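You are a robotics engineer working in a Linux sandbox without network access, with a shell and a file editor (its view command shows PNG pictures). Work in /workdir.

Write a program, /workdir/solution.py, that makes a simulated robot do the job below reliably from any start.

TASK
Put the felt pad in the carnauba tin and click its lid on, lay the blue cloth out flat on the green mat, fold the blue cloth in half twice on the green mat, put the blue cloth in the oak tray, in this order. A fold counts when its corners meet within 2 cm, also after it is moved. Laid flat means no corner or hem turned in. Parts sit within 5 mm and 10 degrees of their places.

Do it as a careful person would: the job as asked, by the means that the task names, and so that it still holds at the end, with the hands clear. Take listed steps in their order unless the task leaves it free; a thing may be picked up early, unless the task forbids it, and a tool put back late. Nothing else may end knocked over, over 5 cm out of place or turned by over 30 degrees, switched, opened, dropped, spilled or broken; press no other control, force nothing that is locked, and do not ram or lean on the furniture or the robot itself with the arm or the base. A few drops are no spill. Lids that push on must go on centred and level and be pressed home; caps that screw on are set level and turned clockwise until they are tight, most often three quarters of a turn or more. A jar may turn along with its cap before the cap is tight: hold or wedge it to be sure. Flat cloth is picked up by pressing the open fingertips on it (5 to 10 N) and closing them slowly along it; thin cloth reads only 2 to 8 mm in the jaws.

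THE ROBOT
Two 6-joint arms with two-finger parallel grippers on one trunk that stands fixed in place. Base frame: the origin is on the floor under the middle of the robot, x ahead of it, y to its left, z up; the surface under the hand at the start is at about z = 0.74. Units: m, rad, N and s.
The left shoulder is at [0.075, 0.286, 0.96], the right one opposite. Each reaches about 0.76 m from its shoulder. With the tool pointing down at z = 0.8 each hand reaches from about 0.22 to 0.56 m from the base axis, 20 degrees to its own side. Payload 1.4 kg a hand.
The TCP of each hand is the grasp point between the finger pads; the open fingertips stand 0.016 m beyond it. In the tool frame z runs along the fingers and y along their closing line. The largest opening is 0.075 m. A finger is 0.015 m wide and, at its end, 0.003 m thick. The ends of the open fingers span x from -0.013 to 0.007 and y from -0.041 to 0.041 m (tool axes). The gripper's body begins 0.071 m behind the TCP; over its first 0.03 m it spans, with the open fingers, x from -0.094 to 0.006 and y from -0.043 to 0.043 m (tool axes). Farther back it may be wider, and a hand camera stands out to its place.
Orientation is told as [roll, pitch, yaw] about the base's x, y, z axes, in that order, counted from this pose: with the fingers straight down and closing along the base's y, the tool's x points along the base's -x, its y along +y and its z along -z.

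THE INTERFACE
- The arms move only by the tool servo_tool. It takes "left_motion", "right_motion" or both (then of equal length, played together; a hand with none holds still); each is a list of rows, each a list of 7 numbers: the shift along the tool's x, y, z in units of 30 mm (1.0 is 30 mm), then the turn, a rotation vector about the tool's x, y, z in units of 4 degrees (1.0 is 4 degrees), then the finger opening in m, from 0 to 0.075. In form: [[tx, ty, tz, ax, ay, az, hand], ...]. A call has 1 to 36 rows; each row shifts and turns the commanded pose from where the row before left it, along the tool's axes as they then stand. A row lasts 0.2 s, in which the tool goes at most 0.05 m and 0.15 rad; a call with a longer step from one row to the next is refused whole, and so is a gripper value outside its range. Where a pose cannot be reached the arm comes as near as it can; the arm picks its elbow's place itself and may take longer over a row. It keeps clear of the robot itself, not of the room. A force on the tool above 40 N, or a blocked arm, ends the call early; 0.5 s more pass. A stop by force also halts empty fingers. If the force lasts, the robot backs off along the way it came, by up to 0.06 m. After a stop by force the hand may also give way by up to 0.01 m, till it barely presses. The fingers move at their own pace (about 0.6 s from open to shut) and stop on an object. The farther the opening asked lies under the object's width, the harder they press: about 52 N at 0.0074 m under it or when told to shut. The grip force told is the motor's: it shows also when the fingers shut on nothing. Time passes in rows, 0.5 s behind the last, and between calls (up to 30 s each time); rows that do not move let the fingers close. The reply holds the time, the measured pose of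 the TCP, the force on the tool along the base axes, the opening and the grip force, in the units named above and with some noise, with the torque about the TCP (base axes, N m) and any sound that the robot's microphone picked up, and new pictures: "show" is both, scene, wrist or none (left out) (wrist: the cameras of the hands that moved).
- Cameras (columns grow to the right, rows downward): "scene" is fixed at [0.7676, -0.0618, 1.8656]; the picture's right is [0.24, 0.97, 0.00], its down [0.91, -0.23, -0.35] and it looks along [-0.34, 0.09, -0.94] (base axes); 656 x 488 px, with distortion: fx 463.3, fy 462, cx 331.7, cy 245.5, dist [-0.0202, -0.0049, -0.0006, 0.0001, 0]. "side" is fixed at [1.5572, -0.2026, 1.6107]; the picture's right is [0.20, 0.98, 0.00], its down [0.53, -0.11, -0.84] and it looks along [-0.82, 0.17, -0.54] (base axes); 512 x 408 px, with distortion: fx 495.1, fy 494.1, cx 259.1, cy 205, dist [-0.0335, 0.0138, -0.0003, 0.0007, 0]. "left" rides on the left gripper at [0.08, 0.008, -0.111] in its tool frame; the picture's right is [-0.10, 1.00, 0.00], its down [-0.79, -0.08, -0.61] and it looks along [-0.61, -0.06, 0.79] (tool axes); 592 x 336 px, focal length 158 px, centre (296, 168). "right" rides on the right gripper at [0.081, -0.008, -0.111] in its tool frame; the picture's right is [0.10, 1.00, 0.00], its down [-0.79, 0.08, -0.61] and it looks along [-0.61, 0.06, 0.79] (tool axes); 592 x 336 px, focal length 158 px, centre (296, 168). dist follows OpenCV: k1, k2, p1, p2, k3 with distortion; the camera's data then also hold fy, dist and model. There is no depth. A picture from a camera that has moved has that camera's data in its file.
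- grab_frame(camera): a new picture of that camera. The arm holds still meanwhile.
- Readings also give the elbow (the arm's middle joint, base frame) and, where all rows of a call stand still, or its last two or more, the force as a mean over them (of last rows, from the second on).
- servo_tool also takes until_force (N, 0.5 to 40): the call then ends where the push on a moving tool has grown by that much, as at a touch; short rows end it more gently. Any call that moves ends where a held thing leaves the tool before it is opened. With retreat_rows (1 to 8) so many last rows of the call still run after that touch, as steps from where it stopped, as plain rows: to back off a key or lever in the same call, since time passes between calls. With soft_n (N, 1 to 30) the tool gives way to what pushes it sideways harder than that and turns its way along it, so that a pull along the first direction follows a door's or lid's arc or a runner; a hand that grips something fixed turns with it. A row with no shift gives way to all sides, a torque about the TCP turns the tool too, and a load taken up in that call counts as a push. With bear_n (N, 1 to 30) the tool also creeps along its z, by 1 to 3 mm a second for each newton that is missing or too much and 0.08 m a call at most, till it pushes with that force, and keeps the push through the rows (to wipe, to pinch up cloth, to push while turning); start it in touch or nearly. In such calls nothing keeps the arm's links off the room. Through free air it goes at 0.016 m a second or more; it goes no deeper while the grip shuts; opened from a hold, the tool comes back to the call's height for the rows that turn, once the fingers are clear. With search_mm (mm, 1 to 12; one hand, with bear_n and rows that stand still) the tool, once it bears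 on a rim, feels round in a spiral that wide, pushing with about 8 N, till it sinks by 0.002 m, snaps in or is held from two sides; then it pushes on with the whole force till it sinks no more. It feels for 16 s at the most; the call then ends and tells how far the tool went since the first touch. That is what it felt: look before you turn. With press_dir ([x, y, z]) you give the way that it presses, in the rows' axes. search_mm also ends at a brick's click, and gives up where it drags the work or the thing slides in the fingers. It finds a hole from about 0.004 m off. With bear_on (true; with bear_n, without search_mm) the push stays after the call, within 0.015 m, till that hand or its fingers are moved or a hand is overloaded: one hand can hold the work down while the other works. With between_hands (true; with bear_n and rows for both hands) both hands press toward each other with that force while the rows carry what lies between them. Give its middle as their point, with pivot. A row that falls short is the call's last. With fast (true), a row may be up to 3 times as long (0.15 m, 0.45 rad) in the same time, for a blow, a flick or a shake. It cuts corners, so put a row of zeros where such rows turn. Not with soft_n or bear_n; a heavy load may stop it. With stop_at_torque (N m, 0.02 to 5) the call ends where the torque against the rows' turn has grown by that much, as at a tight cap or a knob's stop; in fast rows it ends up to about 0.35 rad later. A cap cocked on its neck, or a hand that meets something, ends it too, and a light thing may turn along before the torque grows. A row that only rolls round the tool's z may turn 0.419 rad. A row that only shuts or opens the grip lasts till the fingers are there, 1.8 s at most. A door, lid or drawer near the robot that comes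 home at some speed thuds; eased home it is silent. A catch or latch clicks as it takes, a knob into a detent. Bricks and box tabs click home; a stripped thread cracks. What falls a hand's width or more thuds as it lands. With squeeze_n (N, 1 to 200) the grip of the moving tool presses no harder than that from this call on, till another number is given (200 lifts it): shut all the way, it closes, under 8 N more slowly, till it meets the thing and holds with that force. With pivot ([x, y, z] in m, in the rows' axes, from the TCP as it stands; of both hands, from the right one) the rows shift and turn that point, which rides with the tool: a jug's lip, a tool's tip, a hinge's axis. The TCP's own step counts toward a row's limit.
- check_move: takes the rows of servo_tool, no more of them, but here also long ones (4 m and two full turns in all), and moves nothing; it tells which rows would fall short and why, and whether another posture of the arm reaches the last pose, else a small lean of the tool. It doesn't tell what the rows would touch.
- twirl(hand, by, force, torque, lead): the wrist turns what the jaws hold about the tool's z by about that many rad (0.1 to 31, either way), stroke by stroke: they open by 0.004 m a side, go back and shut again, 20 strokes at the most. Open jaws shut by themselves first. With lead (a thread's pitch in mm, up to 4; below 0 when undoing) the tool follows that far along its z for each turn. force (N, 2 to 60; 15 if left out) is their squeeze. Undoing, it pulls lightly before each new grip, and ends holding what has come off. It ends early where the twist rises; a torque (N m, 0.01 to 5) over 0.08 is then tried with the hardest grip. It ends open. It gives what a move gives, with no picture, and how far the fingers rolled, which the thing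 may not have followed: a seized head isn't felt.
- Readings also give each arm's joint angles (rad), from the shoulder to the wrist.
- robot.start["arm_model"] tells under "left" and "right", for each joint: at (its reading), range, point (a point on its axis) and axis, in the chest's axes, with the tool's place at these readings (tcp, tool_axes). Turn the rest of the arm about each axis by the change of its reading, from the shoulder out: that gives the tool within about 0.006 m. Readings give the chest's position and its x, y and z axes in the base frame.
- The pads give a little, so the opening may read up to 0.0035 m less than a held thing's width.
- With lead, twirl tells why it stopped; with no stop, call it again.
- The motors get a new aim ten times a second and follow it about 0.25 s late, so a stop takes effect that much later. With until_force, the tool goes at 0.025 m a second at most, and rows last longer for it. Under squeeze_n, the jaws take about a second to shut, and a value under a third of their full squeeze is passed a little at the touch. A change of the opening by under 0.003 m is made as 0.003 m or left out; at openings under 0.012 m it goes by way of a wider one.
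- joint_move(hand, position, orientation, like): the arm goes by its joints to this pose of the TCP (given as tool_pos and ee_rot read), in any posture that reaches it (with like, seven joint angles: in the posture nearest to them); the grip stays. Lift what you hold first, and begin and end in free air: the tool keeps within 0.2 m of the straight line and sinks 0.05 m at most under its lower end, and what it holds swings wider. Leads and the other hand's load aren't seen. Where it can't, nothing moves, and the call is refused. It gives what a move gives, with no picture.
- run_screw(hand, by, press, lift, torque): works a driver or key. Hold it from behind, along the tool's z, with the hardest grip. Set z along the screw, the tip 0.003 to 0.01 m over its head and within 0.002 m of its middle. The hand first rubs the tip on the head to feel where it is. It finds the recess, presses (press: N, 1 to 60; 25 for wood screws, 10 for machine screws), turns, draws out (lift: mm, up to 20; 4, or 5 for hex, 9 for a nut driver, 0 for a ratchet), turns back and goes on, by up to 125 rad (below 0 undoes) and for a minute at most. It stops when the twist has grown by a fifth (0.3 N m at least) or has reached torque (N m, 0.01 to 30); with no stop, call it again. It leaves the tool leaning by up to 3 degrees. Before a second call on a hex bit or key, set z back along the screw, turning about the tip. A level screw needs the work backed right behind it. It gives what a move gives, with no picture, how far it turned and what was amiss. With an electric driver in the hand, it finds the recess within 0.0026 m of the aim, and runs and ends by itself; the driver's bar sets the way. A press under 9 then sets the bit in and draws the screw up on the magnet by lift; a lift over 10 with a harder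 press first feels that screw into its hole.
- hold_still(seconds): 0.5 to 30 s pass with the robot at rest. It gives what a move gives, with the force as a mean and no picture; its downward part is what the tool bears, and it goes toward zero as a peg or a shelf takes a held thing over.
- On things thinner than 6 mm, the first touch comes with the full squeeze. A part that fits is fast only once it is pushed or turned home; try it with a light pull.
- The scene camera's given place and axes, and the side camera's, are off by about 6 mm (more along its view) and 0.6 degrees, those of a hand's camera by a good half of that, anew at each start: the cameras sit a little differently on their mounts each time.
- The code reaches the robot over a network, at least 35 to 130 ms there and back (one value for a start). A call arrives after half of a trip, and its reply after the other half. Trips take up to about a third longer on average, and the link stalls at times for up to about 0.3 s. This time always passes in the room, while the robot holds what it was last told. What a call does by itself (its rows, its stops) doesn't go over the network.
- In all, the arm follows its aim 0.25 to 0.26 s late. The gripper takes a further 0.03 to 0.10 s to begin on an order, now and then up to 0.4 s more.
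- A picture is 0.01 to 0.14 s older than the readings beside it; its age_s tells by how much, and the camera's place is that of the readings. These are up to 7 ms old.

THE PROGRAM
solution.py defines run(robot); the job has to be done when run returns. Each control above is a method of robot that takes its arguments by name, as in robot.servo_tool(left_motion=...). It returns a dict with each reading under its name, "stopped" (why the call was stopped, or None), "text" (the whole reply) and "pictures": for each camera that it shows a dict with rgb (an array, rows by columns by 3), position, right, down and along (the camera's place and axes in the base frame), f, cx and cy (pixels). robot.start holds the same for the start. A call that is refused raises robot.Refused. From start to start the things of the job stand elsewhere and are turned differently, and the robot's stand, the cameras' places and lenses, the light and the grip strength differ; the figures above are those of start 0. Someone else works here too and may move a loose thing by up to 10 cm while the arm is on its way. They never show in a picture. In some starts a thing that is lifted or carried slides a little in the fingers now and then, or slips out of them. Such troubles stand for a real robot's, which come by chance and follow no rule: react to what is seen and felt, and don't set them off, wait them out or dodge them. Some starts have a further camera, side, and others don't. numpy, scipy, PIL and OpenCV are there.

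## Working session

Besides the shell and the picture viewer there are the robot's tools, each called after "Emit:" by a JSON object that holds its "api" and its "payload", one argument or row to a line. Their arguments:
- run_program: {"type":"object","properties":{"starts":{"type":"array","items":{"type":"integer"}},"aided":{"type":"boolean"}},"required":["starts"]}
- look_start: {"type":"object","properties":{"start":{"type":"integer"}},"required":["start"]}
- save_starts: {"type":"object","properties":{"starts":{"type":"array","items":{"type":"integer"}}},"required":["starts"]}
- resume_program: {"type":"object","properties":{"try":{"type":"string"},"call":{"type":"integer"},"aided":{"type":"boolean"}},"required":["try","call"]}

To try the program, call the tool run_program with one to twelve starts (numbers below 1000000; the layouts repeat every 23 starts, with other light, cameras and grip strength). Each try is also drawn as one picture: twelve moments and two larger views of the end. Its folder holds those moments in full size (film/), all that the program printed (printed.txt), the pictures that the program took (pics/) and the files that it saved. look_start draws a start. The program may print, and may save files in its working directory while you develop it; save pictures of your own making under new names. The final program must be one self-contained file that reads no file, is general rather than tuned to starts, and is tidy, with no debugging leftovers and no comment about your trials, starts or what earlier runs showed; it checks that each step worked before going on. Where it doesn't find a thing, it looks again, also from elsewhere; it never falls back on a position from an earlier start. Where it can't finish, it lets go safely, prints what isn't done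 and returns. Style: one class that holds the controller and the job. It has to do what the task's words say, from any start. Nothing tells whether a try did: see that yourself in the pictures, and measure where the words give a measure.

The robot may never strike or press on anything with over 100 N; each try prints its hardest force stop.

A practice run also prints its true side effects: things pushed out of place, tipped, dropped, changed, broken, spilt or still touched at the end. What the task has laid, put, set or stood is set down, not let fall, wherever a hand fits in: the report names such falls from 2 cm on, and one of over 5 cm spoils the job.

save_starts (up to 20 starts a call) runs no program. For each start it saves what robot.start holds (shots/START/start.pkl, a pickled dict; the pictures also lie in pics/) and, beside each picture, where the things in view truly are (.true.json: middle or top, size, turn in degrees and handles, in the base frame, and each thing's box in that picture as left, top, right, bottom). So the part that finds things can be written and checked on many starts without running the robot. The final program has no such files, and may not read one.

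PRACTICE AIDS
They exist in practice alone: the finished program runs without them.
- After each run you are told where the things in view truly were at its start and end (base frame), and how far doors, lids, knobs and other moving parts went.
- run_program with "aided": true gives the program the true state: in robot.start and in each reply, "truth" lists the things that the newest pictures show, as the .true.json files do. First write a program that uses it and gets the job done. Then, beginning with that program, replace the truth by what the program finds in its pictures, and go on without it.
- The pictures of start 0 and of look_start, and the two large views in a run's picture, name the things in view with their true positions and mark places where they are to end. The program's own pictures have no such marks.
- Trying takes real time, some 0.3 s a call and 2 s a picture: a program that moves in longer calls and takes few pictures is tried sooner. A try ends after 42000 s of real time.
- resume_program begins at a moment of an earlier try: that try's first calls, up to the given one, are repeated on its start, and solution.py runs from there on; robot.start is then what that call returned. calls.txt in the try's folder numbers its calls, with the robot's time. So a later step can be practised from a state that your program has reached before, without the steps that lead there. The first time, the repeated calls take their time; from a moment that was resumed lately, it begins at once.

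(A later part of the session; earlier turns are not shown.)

```bash
cd /workdir && cat src/10_head.py src/20_geom.py src/42_cloth_vision.py
```

```text
"""Packs a waxing kit away: pad into the tin, lid on, cloth laid flat, folded twice, into the tray.

The mat's edges tie the scene camera and both arms into one frame, in which all places are told.
A pose is a 4 x 4 matrix with the tool's axes and the point between the fingertips.
"""
import re
from collections import namedtuple
from contextlib import suppress
from functools import partial
from itertools import permutations, product

import cv2
import numpy as np
from scipy import ndimage
from scipy.interpolate import interp1d
from scipy.optimize import least_squares
from scipy.spatial.transform import Rotation

# The things of the job (m).
TABLE = 0.74
MAT = 0.44
CLOTH = 0.325
TRAY_FLOOR, LEDGE_TOP, TRAY_TOP = TABLE + 0.008, TABLE + 0.018, TABLE + 0.032
TRAY_INNER, TRAY_WALL, TRAY_OUTER, TRAY_LEDGE = 0.104, 0.109, 0.114, 0.198  # from the middle of its well
RUN_UP = 0.31  # from the folded cloth to the middle of the well
Round = namedtuple("Round", "name radius height look bite squeeze", defaults=[None, None])
PAD = Round("felt pad", 0.0195, 0.019, "felt", bite=0.0065, squeeze=15)
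TIN = Round("tin", 0.025, 0.032, "wax")  # as it stands out of the ledge
LID = Round("lid", 0.028, 0.013, "metal", bite=0.009, squeeze=200)
RIM = LEDGE_TOP + TIN.height
WAX = LEDGE_TOP + 0.0095  # what the pad lies on in the tin
SEAT = LEDGE_TOP + 0.023  # the lower edge of the lid on the tin
WOOD, BLUE = -0.25, 0.28  # against the mat, wood is less blue than the first, the cloth more than the second

# The robot.
SIDE = {"left": 1, "right": -1}
OTHER = {"left": "right", "right": "left"}
OPEN, WIDE_PINCH, MIDDLE_PINCH, END_PINCH, PINCH = 0.075, 0.072, 0.061, 0.05, 0.038
TWO_LAYERS = 0.0025  # the least that they read in a light grip
APART = 0.62  # the lean at which two hands that face each other keep their bodies clear
INSET = 0.02  # from a corner of the cloth to the pinch
FEELING = np.array([[0, 0], [-2, 2], [-2, -2], [3, 0], [0, 4], [0, -4]]) / 1000  # steps aside where a part jams
# Ways of laying hanging cloth down (distance still to go, height): shallow while its hem lands.
LAYING = (0.45, 0.32), (0.3, 0.268), (0.195, 0.19), (0.065, 0.045), (0.0, 0.007)
HALVING = (0.26, 0.152), (0.125, 0.103), (0.042, 0.04), (0.0, 0.012)
STOWING = (0.13, 0.047), (0.04, 0.041), (-0.04, 0.035), (-0.097, 0.021)  # from the middle of the well, height
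HEMS = np.array([[2, 1], [3, 0]])  # the corners for the left and the right hand at the far and at the near hem
ROW_TIME, ROW_SHIFT, ROW_TURN, MOST_ROWS = 0.2, 0.03, np.radians(4), 36
UPPER_ARM, FOREARM, WRIST, ELBOW_SET = 0.264, 0.2522, 0.074, 0.2405
TIP_BEYOND_TCP = 0.016
TIP_FROM_WRIST = np.array([0.0441, 0.0, 0.1664 + TIP_BEYOND_TCP])
HAND_CAMERA = np.array([0.081, 0.0, -0.128])
OPEN_TIPS = np.array([[0.0058, -0.0395, 0.0], [0.0058, 0.0395, 0.0]])  # as the hand's camera sees them
JOINTS_LOW = np.array([-1.4, -1.2, 0.75, -1.45, 0.2, -1.95])
JOINTS_HIGH = np.array([1.4, 1.9, 2.9, 1.47, 2.95, 1.95])
JOINTS_SPARE = np.array([0.1, 0.1, 0.15, 0.06, 0.1, 0.1])
JOINT_STIFFNESS = np.array([80.0, 80.0, 80.0, 10.0, 10.0, 10.0])  # N m / rad
TILTS = sorted(0.04 * np.arange(-16, 43), key=abs)
FINGERS_DOWN = np.diag([-1.0, 1.0, -1.0])
UP = np.array([0.0, 0.0, 1.0])

# How an arm differs from its readings: joint offsets (6), sag (4), shift and turn of its
# mount (6), shift and turn of its camera (6). What is usual, and the spread about that.
USUAL_ERRORS = np.r_[0, 0.004, 0.009, 0, 0, 0, 0.001, 0, 0.0073, 0.002, 0, 0, 0, 0, -0.018, 0, np.zeros(6)]
ERROR_SPREAD = np.r_[0.006, 0.008, 0.008, 0.06, 0.02, 0.04, 0.0003, 0.0005, 0.001, 0.0015,
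                     0.025, 0.02, 0.005, 0.003, 0.004, 0.01, 0.0025, 0.0025, 0.004, 0.006, 0.006, 0.006]

Square = namedtuple("Square", "corners tip apart neat")  # folded cloth, open corner, spread there, evenness of its top
Tip = namedtuple("Tip", "place angle inward yaw", defaults=[None])  # yaw: of the hand, if it matters


# ---------------------------------------------------------------- geometry

def turn(axis, angle):
    """Rotation about the x, y or z axis."""
    i, j = {"x": (1, 2), "y": (2, 0), "z": (0, 1)}[axis]
    matrix = np.eye(3)
    matrix[i, i] = matrix[j, j] = np.cos(angle)
    matrix[j, i], matrix[i, j] = np.sin(angle), -np.sin(angle)
    return matrix


def pose_of(point, axes):
    pose = np.eye(4)
    pose[:3, :3], pose[:3, 3] = axes, point
    return pose


def nudge(values):
    """The pose made by a shift and a rotation vector."""
    return pose_of(values[:3], cv2.Rodrigues(np.array(values[3:6], float))[0])


def placed(pose, point):
    return pose_of(point, pose[:3, :3])


def shifted(pose, shift):
    return placed(pose, pose[:3, 3] + shift)


def raised(poses, height):
    return {hand: shifted(pose, height * UP) for hand, pose in poses.items()}


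def yaw_of(pose):
    """The heading of a tool, counted as if it were swung upright."""
    axes = pose[:3, :3] @ FINGERS_DOWN
    return np.arctan2(axes[1, 0] - axes[0, 1], axes[0, 0] + axes[1, 1])


def carried(pose, points):
    return np.asarray(points) @ pose[:3, :3].T + pose[:3, 3]


def turn_between(first, second):
    return Rotation.from_matrix(first[:3, :3].T @ second[:3, :3]).as_rotvec()


def blend(first, second, part):
    axes = first[:3, :3] @ cv2.Rodrigues(turn_between(first, second) * part)[0]
    return pose_of(first[:3, 3] * (1 - part) + second[:3, 3] * part, axes)


def at_height(points, height):
    points = np.asarray(points, float)[..., :2]
    return np.concatenate([points, np.full(points.shape[:-1] + (1,), height)], axis=-1)


def length(vectors):
    return np.linalg.norm(vectors, axis=-1)


def unit(vectors):
    return vectors / (length(vectors)[..., None] + 1e-12)


def heading(angle):
    return np.stack([np.cos(angle), np.sin(angle)], axis=-1)


def bearing(vector):
    return np.arctan2(vector[..., 1], vector[..., 0])


def wrapped(angle, period=2 * np.pi):
    return (angle + period / 2) % period - period / 2


def from_frame(frame, points):
    """Points told in a frame (x, y, yaw) on the table, as places on the table."""
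    return np.asarray(points) @ turn("z", frame[2])[:2, :2].T + frame[:2]


def into_frame(frame, points):
    return (np.asarray(points)[..., :2] - frame[:2]) @ turn("z", frame[2])[:2, :2]


def rectangle(frame, size):
    """Corners in the order near right, far right, far left, near left (at yaw 0)."""
    return from_frame(frame, np.array([[-1, -1], [1, -1], [1, 1], [-1, 1]]) * np.asarray(size) / 2)


def line_between(poses):
    """The middle, bearing and length of the line from the right hand's pose to the left's."""
    left, right = (poses[hand][:2, 3] for hand in SIDE)
    return (left + right) / 2, bearing(left - right), length(left - right)


def sides_of(corners):
    return zip(corners, np.roll(corners, -1, axis=0))


def side_lengths(corners):
    return length(np.roll(corners, -1, axis=0) - corners)


def aside(first, second, points):
    """How far points lie to the left of the line from first to second."""
    return (points - first) @ heading(bearing(second - first) + np.pi / 2)


# ---------------------------------------------------------------- arms

def shoulder(hand):
    return np.array([0.06, 0.3 * SIDE[hand], 0.96])


def arm_pose(hand, joints):
    side = SIDE[hand]
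    slopes = np.array([joints[1], joints[1] + joints[2] - ELBOW_SET, joints[1:4].sum()])
    links = np.array([UPPER_ARM, FOREARM, WRIST])
    swing = turn("z", -side * joints[0])
    wrist = swing @ [0.02 + links @ np.sin(slopes), 0, links @ np.cos(slopes)]
    axes = (swing @ turn("y", slopes[2] - np.pi) @ turn("x", side * (joints[4] - np.pi / 2))
            @ turn("z", side * joints[5]) @ FINGERS_DOWN)
    return pose_of(shoulder(hand) + wrist + axes @ TIP_FROM_WRIST, axes)


def arm_joints(hand, pose):
    side = SIDE[hand]
    wrist = carried(pose, -TIP_FROM_WRIST) - shoulder(hand)
    swing = bearing(wrist)
    axes = turn("z", -swing) @ pose[:3, :3] @ FINGERS_DOWN
    lean = -np.arctan2(axes[0, 2], axes[2, 2])
    tilt = -np.arcsin(np.clip(axes[1, 2], -1, 1))
    roll = np.arctan2(axes[1, 0], axes[1, 1])
    out = length(wrist[:2]) - 0.02 - WRIST * np.sin(lean)
    up = wrist[2] + WRIST * np.cos(lean)
    cosine = (out ** 2 + up ** 2 - UPPER_ARM ** 2 - FOREARM ** 2) / (2 * UPPER_ARM * FOREARM)
    bend = np.arccos(np.clip(cosine, -1, 1))
    lift = np.arctan2(out, up) - np.arctan2(FOREARM * np.sin(bend), UPPER_ARM + FOREARM * np.cos(bend))
    elbow = bend + ELBOW_SET
    return np.array([-side * swing, lift, elbow, np.pi - lean - lift - elbow,
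                     np.pi / 2 + side * tilt, side * roll])


def reaches(hand, pose):
    joints = arm_joints(hand, pose)
    return bool((joints > JOINTS_LOW).all() and (joints < JOINTS_HIGH).all())


def within_limits(hand, pose):
    joints, low = arm_joints(hand, pose), JOINTS_LOW - JOINTS_SPARE
    drawn_in = max(0, low[2] - joints[2]) * np.array([0, -0.5, 1, -0.5, 0, 0])
    return arm_pose(hand, np.clip(joints + drawn_in, low, JOINTS_HIGH + JOINTS_SPARE))


def has_room(pose):
    """Whether a hand and its camera keep clear of the bench and of the robot's chest."""
    (x, y, z), camera = pose[:3, 3], carried(pose, HAND_CAMERA)
    off_chest = z > 0.9 or ((x > 0.235 or abs(y) > 0.48) and (camera[0] > 0.183 or abs(camera[1]) > 0.48))
    return off_chest and camera[2] > TABLE + 0.03


def true_pose(hand, joints, errors):
    """Where the hand is when its joints read so."""
    wrist_load = 1.3 * np.sin(joints[1:4].sum())
    elbow_load = wrist_load + 5 * np.sin(joints[1] + joints[2] - ELBOW_SET)
    shoulder_load = elbow_load + 8 * np.sin(joints[1])
    sag = [0, errors[6] * shoulder_load, errors[7] * elbow_load,
           errors[8] * wrist_load + errors[9] * np.tanh(10 * wrist_load), 0, 0]
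    pose = shifted(arm_pose(hand, joints + errors[:6] + sag), -shoulder(hand))
    return shifted(nudge(errors[10:16]) @ pose, shoulder(hand))


def pushing(hand, pose, force):
    """The aim at which the soft joints bear on the fingertips with this force, and with no other."""
    joints = arm_joints(hand, pose)
    levers = [(arm_pose(hand, joints + 1e-4 * step) - arm_pose(hand, joints))[:3, 3] / 1e-4 for step in np.eye(6)]
    return arm_pose(hand, joints + np.array(levers) @ force / JOINT_STIFFNESS)


def pressed(poses, force):
    return {hand: pushing(hand, pose, -force * UP) for hand, pose in poses.items()}


def row_between(first, second, opening):
    """The row of servo_tool that leads from one pose to the next."""
    tcp = [0, 0, -TIP_BEYOND_TCP]
    shift = (carried(second, tcp) - carried(first, tcp)) @ first[:3, :3]
    return np.r_[shift / ROW_SHIFT, turn_between(first, second) / ROW_TURN, np.clip(opening, 0, OPEN)].tolist()


def rows_between(first, second, speed):
    return 1 + int(max(length(second[:3, 3] - first[:3, 3]) / (speed * ROW_TIME),
                       length(turn_between(first, second)) / 0.14))


def calmed(track):
    """A track of (pose, opening) averaged over one swing of the hanging cloth, so that it sets off none."""
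    track = track[:1] + track + track[-1:] * 2
    points = ndimage.uniform_filter1d([pose[:3, 3] for pose, _ in track], 5, axis=0, mode="nearest")
    return [(placed(pose, point), opening) for (pose, opening), point in zip(track, points)]


def outward(hand, point):
    return bearing(np.asarray(point)[:2] - shoulder(hand)[:2])


def leaning(point, yaw, lean):
    """Fingertips level with each other, leaning from straight down toward the heading yaw."""
    return pose_of(point, turn("z", yaw) @ turn("y", -lean) @ FINGERS_DOWN)


def turned(pose, angle):
    return pose_of(pose[:3, 3], turn("z", angle) @ pose[:3, :3])


def tilted(pose, toward, angle):
    return pose_of(pose[:3, 3], turn("z", toward) @ turn("y", -angle) @ turn("z", -toward) @ pose[:3, :3])



def facing(hand, frame, offset, lean, tilt):
    """A pose ahead, inward and up from a frame, with the fingers leaning inward and tilted ahead."""
    point = at_height(from_frame(frame, [offset[0], -SIDE[hand] * offset[1]]), TABLE + offset[2])
    return tilted(leaning(point, frame[2] - SIDE[hand] * np.pi / 2, lean), frame[2], tilt)

# ---------------------------------------------------------------- the cloth in pictures

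def cloth_outline(view, mat):
    """Places 2 mm apart round the cloth, anticlockwise; None if it does not show."""
    places = grid(mat[:2] + [0.0, 0.05], 0.6, 0.002)
    blue = (from_above(view, "blue", places, TABLE + 0.003) > BLUE) & (into_frame(mat, places)[..., 0] > -MAT / 2 - 0.05)
    mask = largest_patch(morph(morph(blue, cv2.MORPH_OPEN, 1), cv2.MORPH_CLOSE, 5))
    if mask.sum() < 1000:
        return None
    line = ndimage.gaussian_filter1d(outlines(mask)[0], 1.5, axis=0, mode="wrap")
    line = places[0, 0] + 0.002 * line[:, ::-1]
    along = np.cumsum(length(line - np.roll(line, 1, axis=0)))
    steps = np.arange(0, along[-1], 0.002)
    return np.stack([np.interp(steps, along, part, period=along[-1]) for part in line.T], axis=-1)


def spread_of(outline):
    """The share of the cloth's area that its outline covers."""
    return cv2.contourArea(outline.astype(np.float32)) / CLOTH ** 2


def tips_of(outline):
    """Where the outline juts out: place, inner angle and the way inward."""
    ahead = unit(np.roll(outline, -20, axis=0) - np.roll(outline, -4, axis=0))
    behind = unit(np.roll(outline, 20, axis=0) - np.roll(outline, 4, axis=0))
    angles = (bearing(behind) - bearing(ahead)) % (2 * np.pi)
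    chords = length(np.roll(outline, -14, axis=0) - np.roll(outline, 14, axis=0))
    sharpest = (chords == ndimage.minimum_filter1d(chords, 21, mode="wrap")) & (angles < 2.6)
    return [Tip(outline[index], angles[index], heading(bearing(ahead[index]) + angles[index] / 2))
            for index in np.flatnonzero(sharpest)]


def near_any(tip, places):
    return any(length(tip.place - place) < 0.06 for place in places)


def pairs_of(outline, spent):
    """Pairs of tips for the two hands, first those that are most like neighbouring corners.

    Tips at places that are spent count less. Each pair tells whether the cloth lies beyond it.
    """
    pairs = []
    for left, right in permutations(tips_of(outline), 2):
        hem, bulge = left.place - right.place, aside(left.place, right.place, outline)
        if abs(bearing(hem) - np.pi / 2) < 1.3 and 0.18 < length(hem) < 1.12 * CLOTH:
            flaws = (abs(length(hem) - CLOTH) + min(bulge.max(), -bulge.min()) + 0.01 * (bulge.mean() < 0)
                     + 0.04 * (abs(left.angle - np.pi / 2) + abs(right.angle - np.pi / 2))
                     + 0.02 * (near_any(left, spent) + near_any(right, spent)) ** 3)
            pairs.append((flaws, {"left": left, "right": right}, bulge.mean() > 0))
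    limit = 0.3 if spread_of(outline) > 0.6 else 0.19
    return [(tips, beyond) for flaws, tips, beyond in sorted(pairs, key=lambda pair: pair[0]) if flaws < limit]


def four_corners(outline):
    """Corners of the four straight sides that fit the outline, and how far it strays from them."""
    box = cv2.boxPoints(cv2.minAreaRect(outline.astype(np.float32) * 1000)) / 1000
    corners = box[np.argsort(bearing(box - box.mean(axis=0)))].astype(float)
    corners = np.roll(corners, -np.argmax([unit(second - first)[0] for first, second in sides_of(corners)]), axis=0)
    for _ in range(3):
        gaps = abs(np.array([aside(first, second, outline) for first, second in sides_of(corners)]))
        lines = []
        for side in range(4):
            points = outline[gaps.argmin(axis=0) == side].astype(np.float32) * 1000
            if len(points) < 10:
                return corners, CLOTH
            dx, dy, x, y = cv2.fitLine(points, cv2.DIST_L1, 0, 0.01, 0.01).ravel()
            lines.append([dy, -dx, (dx * y - dy * x) / 1000])
        crossings = np.cross(np.roll(lines, 1, axis=0), lines)
        if abs(crossings[:, 2]).min() < 0.5:
            return corners, CLOTH
        corners = (crossings[:, :2] / crossings[:, 2:]).astype(float)
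    return corners, max(gaps.min(axis=0).max(), 0.7 * length(outline[:, None] - corners).min(axis=0).max())


def corner_tip(corners, index):
    ways = unit(corners[[index - 1, (index + 1) % 4]] - corners[index])
    return Tip(corners[index], np.pi / 2, unit(ways.sum(axis=0)))


def side_middle(view, first, second):
    """The middle of a side of the cloth: at the woven stripe next to halfway, where one shows."""
    middle, along = (first + second) / 2, unit(second - first)
    steps, depths = np.arange(-0.024, 0.0241, 0.001), np.linspace(0.008, 0.03, 12)
    places = middle + steps[:, None, None] * along + depths[:, None] * heading(bearing(along) + np.pi / 2)
    light = sample(view["rgb"][..., 0], project(view, at_height(places, TABLE + 0.004))).mean(axis=1)
    light = ndimage.gaussian_filter1d(light, 2)
    return middle + steps[light.argmax()] * along * (light.max() > 1.15 * np.median(light))


def halving_line(view, corners):
    """A tip for each hand at the middles of the left and right sides, such that the hands face each other."""
    right, left = side_middle(view, *corners[:2]), side_middle(view, *corners[2:])
    across = unit(right - left)
    return {"left": Tip(left, np.pi, across, bearing(across)), "right": Tip(right, np.pi, -across, bearing(-across))}


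def outer_corners(view, tip, height, fan=0.5):
    """The two of the cloth's own corners that lie farthest to either side of a tip of several layers."""
    places = grid(tip.place, 0.07, 0.001)
    mask = largest_patch(morph(from_above(view, "blue", places, height) > 0.7 * BLUE, cv2.MORPH_CLOSE, 3))
    if not mask.any():
        raise RuntimeError("the corner of the cloth was not found")
    ways = heading(bearing(-tip.inward) + np.array([-fan, fan]))
    return places[mask][(places[mask] @ ways.T).argmax(axis=0)]


def between_corners(view, corners, hand):
    """The place halfway between the two corners on a hand's side, as its camera shows them."""
    tips = [corner_tip(corners, index) for index in ((2, 3) if hand == "left" else (0, 1))]
    return np.mean([outer_corners(view, tip, TABLE + 0.003) for tip in tips], axis=(0, 1))


def top_corner(view, corners, height):
    """How well the stripes on the folded cloth match a flat quarter of it, and where they put its own corner."""
    stripes = np.exp(-((abs(np.arange(-0.068, 0.069, 0.002)) - CLOTH / 12) / 0.003) ** 2).astype(np.float32)
    fits = []
    for angle in bearing(corners[0] - corners[2]) - np.pi / 4 + np.linspace(-0.2, 0.2, 17):
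        frame = np.r_[corners.mean(axis=0), angle]
        places = at_height(from_frame(frame, grid([0, 0], 0.094, 0.002)), height)
        light = np.nan_to_num(sample(view["rgb"][..., 0], project(view, places)))
        scores = cv2.matchTemplate(cv2.morphologyEx(light, cv2.MORPH_TOPHAT, disc(3)),
                                   np.maximum.outer(stripes, stripes), cv2.TM_CCOEFF_NORMED)
        shift = 0.002 * np.array(np.unravel_index(scores.argmax(), scores.shape)) - 0.026
        fits.append((scores.max(), from_frame(frame, shift + CLOTH / 4)))
    return max(fits, key=lambda fit: fit[0])


def shortfalls(outline):
    """How far the outline stays short of each of its four corners."""
    return length(outline[:, None] - four_corners(outline)[0]).min(axis=0)


def is_open(outline):
    """Whether all four sides of the cloth show, whatever its corners do."""
    return spread_of(outline) > 0.78 and abs(side_lengths(four_corners(outline)[0]) - CLOTH).max() < 0.05


def misshape(outline, size):
    """How far an outline is from a rectangle of this size along x and y."""
    corners, stray = four_corners(outline)
    return max(stray, abs(side_lengths(corners) - np.tile(size, 2)).max() / 2)
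```

```bash
cd /workdir && cat src/50_ctrl.py src/60_tray.py
```

```text
# ---------------------------------------------------------------- controller and job

class Job:
    """Drives both arms and does the job. A step that cannot be finished raises RuntimeError."""

    def __init__(self, robot):
        self.robot = robot
        self.clicked = False
        self.note(robot.start)
        self.aim = dict(self.read)
        self.grips = {}
        self.mount = {}
        self.opening = {hand: OPEN for hand in SIDE}
        self.errors = {hand: USUAL_ERRORS.copy() for hand in SIDE}
        self.scene_error = np.zeros(6)
        self.tint = {}
        self.gripper = {}
        self.scene = self.mat = self.spot = self.tray = self.home = self.entry = self.tin = self.square = None

    # ------------------------------------------------------------ moving

    def note(self, reply):
        self.reading, self.read = reply, {}
        self.clicked |= any(sound in str(reply.get("heard")) for sound in ("snap", "click"))
        for hand in SIDE:
            axes = Rotation.from_euler("xyz", reply[hand + "_ee_rot"]).as_matrix() @ FINGERS_DOWN
            self.read[hand] = pose_of(reply[hand + "_tool_pos"] + TIP_BEYOND_TCP * axes[:, 2], axes)

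    def corrected(self, hand, read):
        return true_pose(hand, arm_joints(hand, read), self.errors[hand])

    def as_read(self, hand, pose):
        """What the arm reads when the hand is truly at this pose."""
        read = pose
        for _ in range(3):
            joints = arm_joints(hand, read)
            read = arm_pose(hand, joints) @ np.linalg.inv(true_pose(hand, joints, self.errors[hand])) @ pose
        return read

    def pose(self, hand):
        return self.corrected(hand, self.read[hand])

    def aimed(self, hand):
        return self.corrected(hand, self.aim[hand])

    def tip(self, hand):
        return self.pose(hand)[:3, 3]

    def width(self, hand):
        return self.reading[hand + "_gripper_width"]

    def squeeze(self, hand):
        return self.reading[hand + "_grasp_force"]

    def can_reach(self, hand, pose):
        return has_room(pose) and reaches(hand, self.as_read(hand, pose))

    def reaching(self, hand, point, lean=0.1, yaw=None):
        """A pose with level fingertips that leans as near to the given angle as the arm allows, or None."""
        yaw = outward(hand, point) if yaw is None else yaw
        poses = (leaning(point, yaw, lean + more) for more in TILTS)
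        return next((pose for pose in poses if self.can_reach(hand, pose)), None)

    def nearest_to(self, hand, pose):
        """The pose in reach that comes nearest to this one: tilted if need be, else drawn in."""
        inward = at_height(unit([0.4, 0.3 * SIDE[hand]] - pose[:2, 3]), 0.1)
        for back, tilt in product(np.arange(0, 0.3, 0.01), TILTS):
            near = tilted(shifted(pose, back * inward), outward(hand, pose[:3, 3]), tilt)
            roll = SIDE[hand] * arm_joints(hand, near)[5]
            near = near @ nudge([0, 0, 0, 0, 0, roll - np.clip(roll, -1.8, 1.8)])
            if reaches(hand, near) and self.can_reach(hand, near):
                return near
        raise RuntimeError("a place lies out of reach")

    def play(self, tracks, **options):
        """Sends each hand's list of (pose as read, opening); tells whether it ran to its end.

        A call also ends where cloth merely shifts in the fingers: then the rest is played.
        """
        while all(tracks.values()):
            motions = {hand + "_motion": [] for hand in tracks}
            for hand, track in tracks.items():
                for pose, opening in track[:MOST_ROWS]:
                    motions[hand + "_motion"].append(row_between(self.aim[hand], pose, opening))
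                    self.aim[hand], self.opening[hand] = pose, opening
            self.note(self.robot.servo_tool(**motions, **options))
            shift = re.search(r"row (\d+).*left the tool", self.reading["stopped"] or "")
            tracks = {hand: track[int(shift[1]) - 1 if shift else MOST_ROWS:] for hand, track in tracks.items()}
            if self.reading["stopped"] or "out of reach" in self.reading["text"]:
                for hand in SIDE:
                    self.aim_here(hand)
                if not shift:
                    return False
                count = max(rows_between(self.aim[hand], track[0][0], 0.15) for hand, track in tracks.items())
                tracks = {hand: [(blend(self.aim[hand], track[0][0], row / count), track[0][1])
                                 for row in range(1, count)] + track for hand, track in tracks.items()}
        return True

    def aim_here(self, hand):
        """Makes the hand's present pose its aim, which is unknown after a call that ended early."""
        self.aim[hand] = self.read[hand]
        with suppress(self.robot.Refused):
            self.note(self.robot.joint_move(hand=hand, position=self.reading[hand + "_tool_pos"],
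                                            orientation=self.reading[hand + "_ee_rot"],
                                            like=self.reading[hand + "_joint angles"]))

    def move(self, ways, speed=0.22, opening=None, rows=1, rest=0, calm=False, **options):
        """Moves hands together, each straight through its list of poses (None: stay).

        The fingers go to the opening over the first stretch; a stretch has at least so many rows.
        """
        tracks = {hand: [] for hand in ways}
        now = {hand: (self.aim[hand], self.opening[hand]) for hand in ways}
        for stretch in zip(*ways.values()):
            goals = {hand: now[hand][0] if pose is None else within_limits(hand, self.as_read(hand, pose))
                     for hand, pose in zip(ways, stretch)}
            count = max(rows, *(rows_between(now[hand][0], goal, speed) for hand, goal in goals.items()))
            for hand, goal in goals.items():
                pose, gap = now[hand]
                change = 0 if opening is None else opening - gap
                tracks[hand] += [(blend(pose, goal, row / count), gap + change * row / count)
                                 for row in range(1, count + 1)]
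                now[hand] = tracks[hand][-1]
        if calm:
            tracks = {hand: calmed([(self.aim[hand], self.opening[hand])] + track) for hand, track in tracks.items()}
        return self.play({hand: track + track[-1:] * rest for hand, track in tracks.items()}, **options)

    def go(self, hand, *poses, **options):
        return self.move({hand: poses}, **options)

    def settle(self, goals, within=0.0015, tries=3):
        """Works off what friction leaves between free hands and goals near them."""
        for _ in range(tries):
            misses = {hand: goal[:3, 3] - self.tip(hand) for hand, goal in goals.items()}
            misses = {hand: miss for hand, miss in misses.items() if within < length(miss) < 0.03}
            if not misses:
                return
            self.play({hand: [(shifted(self.aim[hand], 0.85 * miss), self.opening[hand])] * 2
                       for hand, miss in misses.items()})

    def travel(self, goals, height=TABLE + 0.11, **options):
        """Takes hands to their goals, crossing the bench at no less than this height and coming down slowly."""
        ways = {}
        for hand, goal in goals.items():
            if length((self.aim[hand] - self.read[hand])[:3, 3]) > 0.02:
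                self.aim_here(hand)
            start = self.aimed(hand)
            joints = np.linspace(arm_joints(hand, start), arm_joints(hand, goal), 4)
            way = [start] + [arm_pose(hand, between) for between in joints[1:-1]] + [goal]
            ways[hand] = [shifted(pose, UP * max(0, height - pose[2, 3])) for pose in way]
            ways[hand] += [shifted(goal, UP * np.clip(height - goal[2, 3], 0, above)) for above in (0.04, 0.02, 0)]
        return self.move(ways, **options)

    def park(self, *hands):
        """Opens the hands and swings them out to the sides, clear of the scene camera's view."""
        goals = {hand: self.reaching(hand, [0.18, 0.55 * SIDE[hand], 0.98]) for hand in hands or SIDE}
        goals = {hand: goal for hand, goal in goals.items() if length(goal[:3, 3] - self.tip(hand)) > 0.03}
        if goals and not self.travel(goals, opening=OPEN):
            for hand, goal in 2 * list(goals.items()):
                self.go(hand, shifted(self.pose(hand), 0.08 * unit(self.tip(hand) - self.tip(OTHER[hand])) * [1, 1, 0]))
                self.travel({hand: goal}, opening=OPEN)

    # ------------------------------------------------------------ looking

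    def look(self, camera):
        picture = self.robot.grab_frame(camera=camera)["pictures"][camera]
        rgb = np.asarray(picture["rgb"], np.float32)
        dist = picture.get("dist")
        view = {"rgb": rgb, "grey": rgb.mean(axis=2), "pose": camera_pose(picture),
                "focal": np.array([picture["f"], picture.get("fy") or picture["f"]]),
                "centre": np.array([picture["cx"], picture["cy"]]),
                "dist": np.zeros(5) if dist is None else np.array(dist, float),
                "blind": self.gripper.get(camera, np.zeros(rgb.shape[:2], bool))}
        if camera in SIDE:
            mount = self.mount.setdefault(camera, np.linalg.inv(self.read[camera]) @ view["pose"])
            self.read[camera] = view["pose"] @ np.linalg.inv(mount)  # a hand may creep on after a call
            view["joints"] = arm_joints(camera, self.read[camera])
            view["pose"] = self.pose(camera) @ mount @ nudge(self.errors[camera][16:])
        else:
            view["pose"] = view["pose"] @ nudge(self.scene_error)
        if self.tint.get(camera) is None:
            self.tint[camera] = mat_tint(view, self.mat)
        tint = self.tint[camera]
        view["colour"] = chroma(rgb) - ((-0.15, -0.22) if tint is None else tint)
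        view["blue"] = view["colour"][..., 1] - view["colour"][..., 0]
        return view

    def calibrate(self):
        """Finds the mat, then fits the scene camera and both arms to its edges."""
        for hand in SIDE:
            self.look(hand)
        self.park()
        for _ in range(3):
            self.tint.clear()
            view = self.look("scene")
            self.mat = find_mat(view)
            if self.mat is not None:
                break
        else:
            raise RuntimeError("the green mat was not found")
        self.fit_scene_camera(view)
        views = {hand: [] for hand in SIDE}
        for ahead, aside, height, twist, lean in ((-0.08, 0.32, 0.15, -0.7, 0.0), (0.1, 0.22, 0.16, -0.3, 0.3),
                                                  (0.0, 0.15, 0.2, 0.8, 0.2), (-0.1, 0.15, 0.16, 0.2, -0.1),
                                                  (-0.1, 0.2, 0.13, -0.1, 0.6)):
            goals = {}
            for hand, side in SIDE.items():
                point = at_height(from_frame(self.mat, [ahead, aside * side]), TABLE + height)
                goals[hand] = self.nearest_to(hand, leaning(point, outward(hand, point) + twist * side, lean))
            self.travel(goals, rest=1)
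            for hand in SIDE:
                views[hand].append(self.look(hand))
        for hand in SIDE:
            self.fit_arm(hand, views[hand])

    def fit_scene_camera(self, view):
        rays = sight_lines(view, mat_edge(view))
        spread = np.array([0.006, 0.006, 0.012, 0.01, 0.01, 0.01])

        def misfit(error):
            pixels = off_mat_edge(view["pose"] @ nudge(error * spread), rays, self.mat) * view["focal"][0]
            return np.r_[2 * pixels, error]

        self.scene_error = spread * least_squares(misfit, np.zeros(6), loss="soft_l1").x

    def fit_arm(self, hand, views):
        mount = self.mount[hand]
        self.gripper[hand], tips = gripper_shape(views, project({**views[0], "pose": mount}, OPEN_TIPS))
        sightings = [(view["joints"], sight_lines(view, mat_edge(view))) for view in views]

        def misfit(scaled, tolerance):
            errors = USUAL_ERRORS + ERROR_SPREAD * scaled
            camera = mount @ nudge(errors[16:])
            pixels = views[0]["focal"][0] * np.concatenate(
                [off_mat_edge(true_pose(hand, joints, errors) @ camera, rays, self.mat)
                 for joints, rays in sightings])
            off_tips = project({**views[0], "pose": camera}, OPEN_TIPS) - tips
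            return np.r_[scaled, 3 * off_tips.ravel(), 0.6 * tolerance * np.arctan(pixels / tolerance)]

        scaled = np.zeros(len(USUAL_ERRORS))
        for tolerance in (15, 4, 1.5):
            fit = least_squares(misfit, scaled, args=(tolerance,), ftol=1e-3, max_nfev=15)
            scaled = fit.x
        self.errors[hand] = USUAL_ERRORS + ERROR_SPREAD * scaled
        return np.median(abs(fit.fun[len(scaled):])) / 0.6


    def views_of(self, place, height):
        """Pictures of a place, one after the other: the scene camera's, then the right hand's from above."""
        self.park()
        yield self.look("scene")
        for shift in ([0.0, 0.0], [-0.06, 0.06], [0.0, -0.08]):
            point = at_height(place + shift, TABLE + height)
            self.travel({"right": self.nearest_to("right", leaning(point, outward("right", point), -0.4))}, rest=1)
            yield self.look("right")

    # ------------------------------------------------------------ the tray

    def see_tray(self, near):
        for view in self.views_of(near, 0.2):
            tray = find_tray(view, self.mat)
            if tray is not None:
                self.tray = tray
                return
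        raise RuntimeError("the oak tray was not found")

    def wall_grip(self, goal):
        """The poses from and to which to slide the tray, by the wall that lies most in line with its middle."""
        grips = []
        for side, along in product(np.pi * np.array([0.5, 1, 1.5]), np.linspace(-0.07, 0.07, 8)):
            wall = TRAY_WALL * heading(side) + along * heading(side + np.pi / 2)
            first, last = from_frame(self.tray, wall), from_frame(goal, wall)
            out = outward("right", (first + last) / 2)
            yaw = out + wrapped(self.tray[2] + side + np.pi / 2 - out, np.pi)
            ends = [self.reaching("right", at_height(place, TRAY_FLOOR + 0.015), yaw=yaw + angle)
                    for place, angle in ((first, 0), (last, wrapped(goal[2] - self.tray[2])))]
            if all(end is not None for end in ends):
                lever = abs(aside(first, last, from_frame(self.tray, [0.04, 0])))
                grips.append((lever + 0.3 * max(end[2, 2] for end in ends), *ends))
        if not grips:
            raise RuntimeError("the tray is out of reach")
        return min(grips, key=lambda grip: grip[0])[1:]

    def slide_tray(self, goal):
        """Slides the tray over the bench into this frame."""
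        for within in (0.012, 0.016, 0.02, 0.028, 0.036):
            if length(goal[:2] - self.tray[:2]) < within and abs(wrapped(goal[2] - self.tray[2])) < 6 * within:
                return
            start, end = self.wall_grip(goal)
            self.travel({"right": shifted(start, 0.025 * UP)}, opening=0.028)
            self.settle({"right": shifted(start, 0.025 * UP)}, within=0.003)
            self.go("right", start, speed=0.08)
            self.go("right", None, opening=0.0, squeeze_n=200)
            if self.width("right") > 0.004:
                self.go("right", end, speed=0.06, rest=2)
                self.go("right", shifted(end, np.clip(end[:3, 3] - self.tip("right"), -0.04, 0.04)), speed=0.06)
                self.go("right", self.pose("right"))
            self.let_go("right", opening=0.024)
            self.see_tray(goal[:2])
        raise RuntimeError("the tray would not slide")

    def plan_bench(self):
        """Chooses where the tray stands during the work, and over which corner of its well the cloth will come."""
        reach = from_frame(self.tray, list(product((-TRAY_OUTER, TRAY_LEDGE), (-TRAY_OUTER, TRAY_OUTER))))
        away = min(0, self.spot[1] - CLOTH / 2 - 0.045 - reach[:, 1].max())
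        plans = []
        for corner, hindrance in ((-1, 0.6), (1, 0.15), (3, 0.0), (5, 0.0)):
            way = self.tray[2] + corner * np.pi / 4
            start = self.tray[0] + RUN_UP * np.cos(way)
            ahead = np.clip(start, max(self.mat[0] - 0.12, 0.35), 0.6) - start
            plans.append((abs(wrapped(way - np.pi / 2)) + hindrance + 4 * abs(ahead), ahead, corner * np.pi / 4))
        _, ahead, self.entry = min(plans)
        to_bench_edge = min(0, self.mat[0] - MAT / 2 - 0.015 - reach[:, 0].min())
        return self.tray + [max(ahead, to_bench_edge), away, 0]

    # ------------------------------------------------------------ pad, tin and lid

    def spy(self, view, thing, near, reach):
        """The middle of the top of pad or lid, if it shows near a place."""
        for within in (reach, 0.02):
            on_tin = thing is LID and length(near - self.tin) < 0.02
            level = SEAT if on_tin else level_at(self.tray, near)
            near = find_round(view, thing, near, within, level, thing.look)
            if near is None:
                return None
        return at_height(near, level + thing.height)

    def seek(self, thing):
        middle = from_frame(self.tray, [0.07, 0])
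        for view in self.views_of(middle, 0.16):
            top = self.spy(view, thing, middle, 0.3)
            if top is not None:
                return top
        raise RuntimeError(f"the {thing.name} was not found")

    def views_of_tin(self):
        for height in (0.035, 0.06):
            above = self.reaching("right", at_height(self.tin, RIM + height), 0.2)
            if above is None:
                raise RuntimeError("the tin is out of reach")
            self.travel({"right": above}, height=above[2, 3], opening=OPEN, rest=1)
            yield self.look("right")

    def seek_tin(self):
        """Finds the open tin on the tray's ledge, and measures its place from close by."""
        ledge = from_frame(self.tray, [(TRAY_OUTER + TRAY_LEDGE) / 2, 0])
        for view in self.views_of(ledge, 0.16):
            self.tin = find_round(view, TIN, ledge, 0.12, LEDGE_TOP, TIN.look)
            for close in () if self.tin is None else self.views_of_tin():
                place = find_round(close, TIN, self.tin, 0.03, LEDGE_TOP, TIN.look)
                if place is not None:
                    self.tin = place
                    return
        raise RuntimeError("the tin was not found")

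    def grip_round(self, top, opening):
        """The pose at a round thing's top that keeps the fingers off tin and walls, with a lean that suits the tin."""
        def cramped(twist):
            fingers = rectangle(np.r_[top[:2], outward("right", top) + twist], (0.024, opening + 0.01))
            walls = abs(abs(into_frame(self.tray, fingers)).max(axis=1) - TRAY_WALL) - 0.005
            return 0.002 * abs(twist) - min(walls.min(), length(fingers - self.tin).min() - 0.034, 0.006)

        twists = sorted(np.arange(-1.5, 1.6, 0.25), key=cramped)
        for twist_at_tin, twist, lean in product((0, -0.4, -0.8, 0.8), twists, np.arange(0.1, 0.8, 0.04)):
            grip = leaning(top, outward("right", top) + twist, lean)
            at_tin = leaning(at_height(self.tin, SEAT), outward("right", self.tin) + twist_at_tin, lean)
            if all(self.can_reach("right", shifted(pose, up * UP)) for pose in (grip, at_tin) for up in (-0.02, 0.05)):
                return grip, at_tin
        raise RuntimeError("a part lies out of reach")

    def fetch(self, thing):
        """Picks pad or lid up once it stays where it was seen; the pose that holds it on the tin's seat, or None."""
        top, opening = self.seek(thing), 2 * thing.radius + 0.016
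        for _ in range(5):
            grip, at_tin = self.grip_round(top, opening)
            self.travel({"right": shifted(grip, 0.012 * UP)}, height=TRAY_TOP + 0.045, opening=opening, rest=2)
            seen, top = top, self.spy(self.look("right"), thing, top[:2], 0.12)
            if top is None:
                top = self.seek(thing)
            elif length(top - seen) < 0.008:
                break
        else:
            return None
        self.settle({"right": placed(grip, top + 0.005 * UP)})
        self.settle({"right": placed(grip, top - thing.bite * UP)}, tries=2)
        self.go("right", None, opening=0.0, squeeze_n=thing.squeeze)
        depth = top[2] - self.tip("right")[2]
        if self.holds(thing):
            self.go("right", placed(grip, at_height(top, max(top[2], TRAY_TOP + thing.height))), speed=0.1)
        if self.holds(thing):
            return shifted(at_tin, (thing.height - depth) * UP)
        self.let_go("right", opening=opening)
        return None

    def holds(self, thing):
        return -0.011 < self.width("right") - 2 * thing.radius < 0.005

    def bring(self, thing, seated):
        """Carries pad or lid over the tin; the seated pose, corrected for how it sits in the fingers, or None."""
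        above = shifted(seated, 0.02 * UP)
        self.go("right", shifted(above, at_height(0.06 * unit(self.tip("right")[:2] - self.tin), 0)), above,
                speed=0.1, rest=1)
        view = self.look("right")
        tip = self.tip("right")
        middle = find_round(view, thing, tip, thing.radius / 2, tip[2] + SEAT - seated[2, 3], "felt", "metal")
        if not self.holds(thing):
            self.let_go("right", opening=OPEN)
            return None
        return seated if middle is None else shifted(seated, at_height(tip[:2] - middle, 0))

    def release_pad(self, seated):
        """Feels for the tin's mouth with the pad, and lets go as low as the fingers can still open over the rim."""
        for miss in FEELING:
            at_rim = placed(seated, at_height(from_frame(np.r_[seated[:2, 3], yaw_of(seated)], 1.5 * miss), RIM))
            self.settle({"right": shifted(at_rim, 0.016 * UP)}, within=0.001)
            self.settle({"right": shifted(at_rim, 0.005 * UP)}, tries=2)
            if self.tip("right")[2] < RIM + 0.009:
                break
        for height in (0.009, 0.013, 0.017):
            self.go("right", None, opening=0.048)
            if self.width("right") > 0.045:
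                break
            self.go("right", None, opening=0.0)
            self.settle({"right": shifted(at_rim, height * UP)}, tries=2)
        self.withdraw("right")

    def pad_is_seated(self):
        return any(find_round(view, PAD, self.tin, 0.008, WAX, PAD.look) is not None for view in self.views_of_tin())

    def stroke_rim(self, angle):
        """Passes the shut fingers over the tin from one side, so that a pad that caught on its rim tips in."""
        over = self.nearest_to("right", leaning(at_height(self.tin, RIM + 0.007), outward("right", self.tin), 0.1))
        beside = shifted(over, at_height(0.055 * heading(yaw_of(over) + angle), 0))
        self.travel({"right": beside}, opening=0.0)
        self.go("right", over, speed=0.04)

    def put_pad_in_tin(self):
        self.seek_tin()
        for _ in range(6):
            seated = self.fetch(PAD)
            seated = None if seated is None else self.bring(PAD, seated)
            if seated is not None:
                self.release_pad(seated)
            for angle in np.pi * np.array([0, 1, 0.5, -0.5, 0]):
                if self.pad_is_seated():
                    return
                if seated is not None:
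                    self.stroke_rim(angle)
        raise RuntimeError("the pad would not go into the tin")

    def seat_lid(self, seated):
        """Hooks the tilted lid over the tin's near rim and rolls it level; tells whether it sank onto its seat."""
        yaw, middle = yaw_of(seated), at_height(self.tin, SEAT + LID.height / 2)

        def held(out, up, tilt=0.0):
            swing = tilted(pose_of(middle, np.eye(3)), yaw, tilt) @ shifted(seated, -middle)
            return shifted(swing, at_height(out * heading(yaw), up))

        self.go("right", held(-0.008, 0.027, 0.33))
        self.settle({"right": held(-0.008, 0.012, 0.33)})
        self.settle({"right": held(0.003, 0.011, 0.33)})
        self.go("right", held(0.008, 0.001), held(0.0, -0.005), rows=6, rest=1)
        return self.tip("right")[2] < seated[2, 3] + 0.004

    def press_home(self):
        """Bears down harder and harder until a click is heard, then eases off."""
        pose = self.pose("right")
        for force in range(9, 46, 4):
            if self.clicked or not self.go("right", pushing("right", pose, -force * UP), rows=2):
                break
        self.go("right", pose, rows=3)

    def put_lid_on(self):
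        for _ in range(5):
            seated, self.clicked = self.fetch(LID), False
            for miss in FEELING:
                aim = None if seated is None else self.bring(LID, seated)
                if aim is None:
                    break
                if self.seat_lid(shifted(aim, turn("z", yaw_of(aim)) @ at_height(miss, 0))) or self.clicked:
                    self.press_home()
                if self.clicked:
                    break
                self.go("right", shifted(aim, 0.03 * UP), speed=0.08)
            else:
                in_well = shifted(seated, at_height(self.tray[:2] - self.tin, TRAY_FLOOR - SEAT))
                self.travel({"right": self.nearest_to("right", in_well)}, height=RIM + 0.03, speed=0.1)
            self.let_go("right", opening=OPEN)
            if self.clicked and any(self.spy(view, LID, self.tin, 0.02) is not None for view in self.views_of_tin()):
                return
        raise RuntimeError("the lid would not click on")
```

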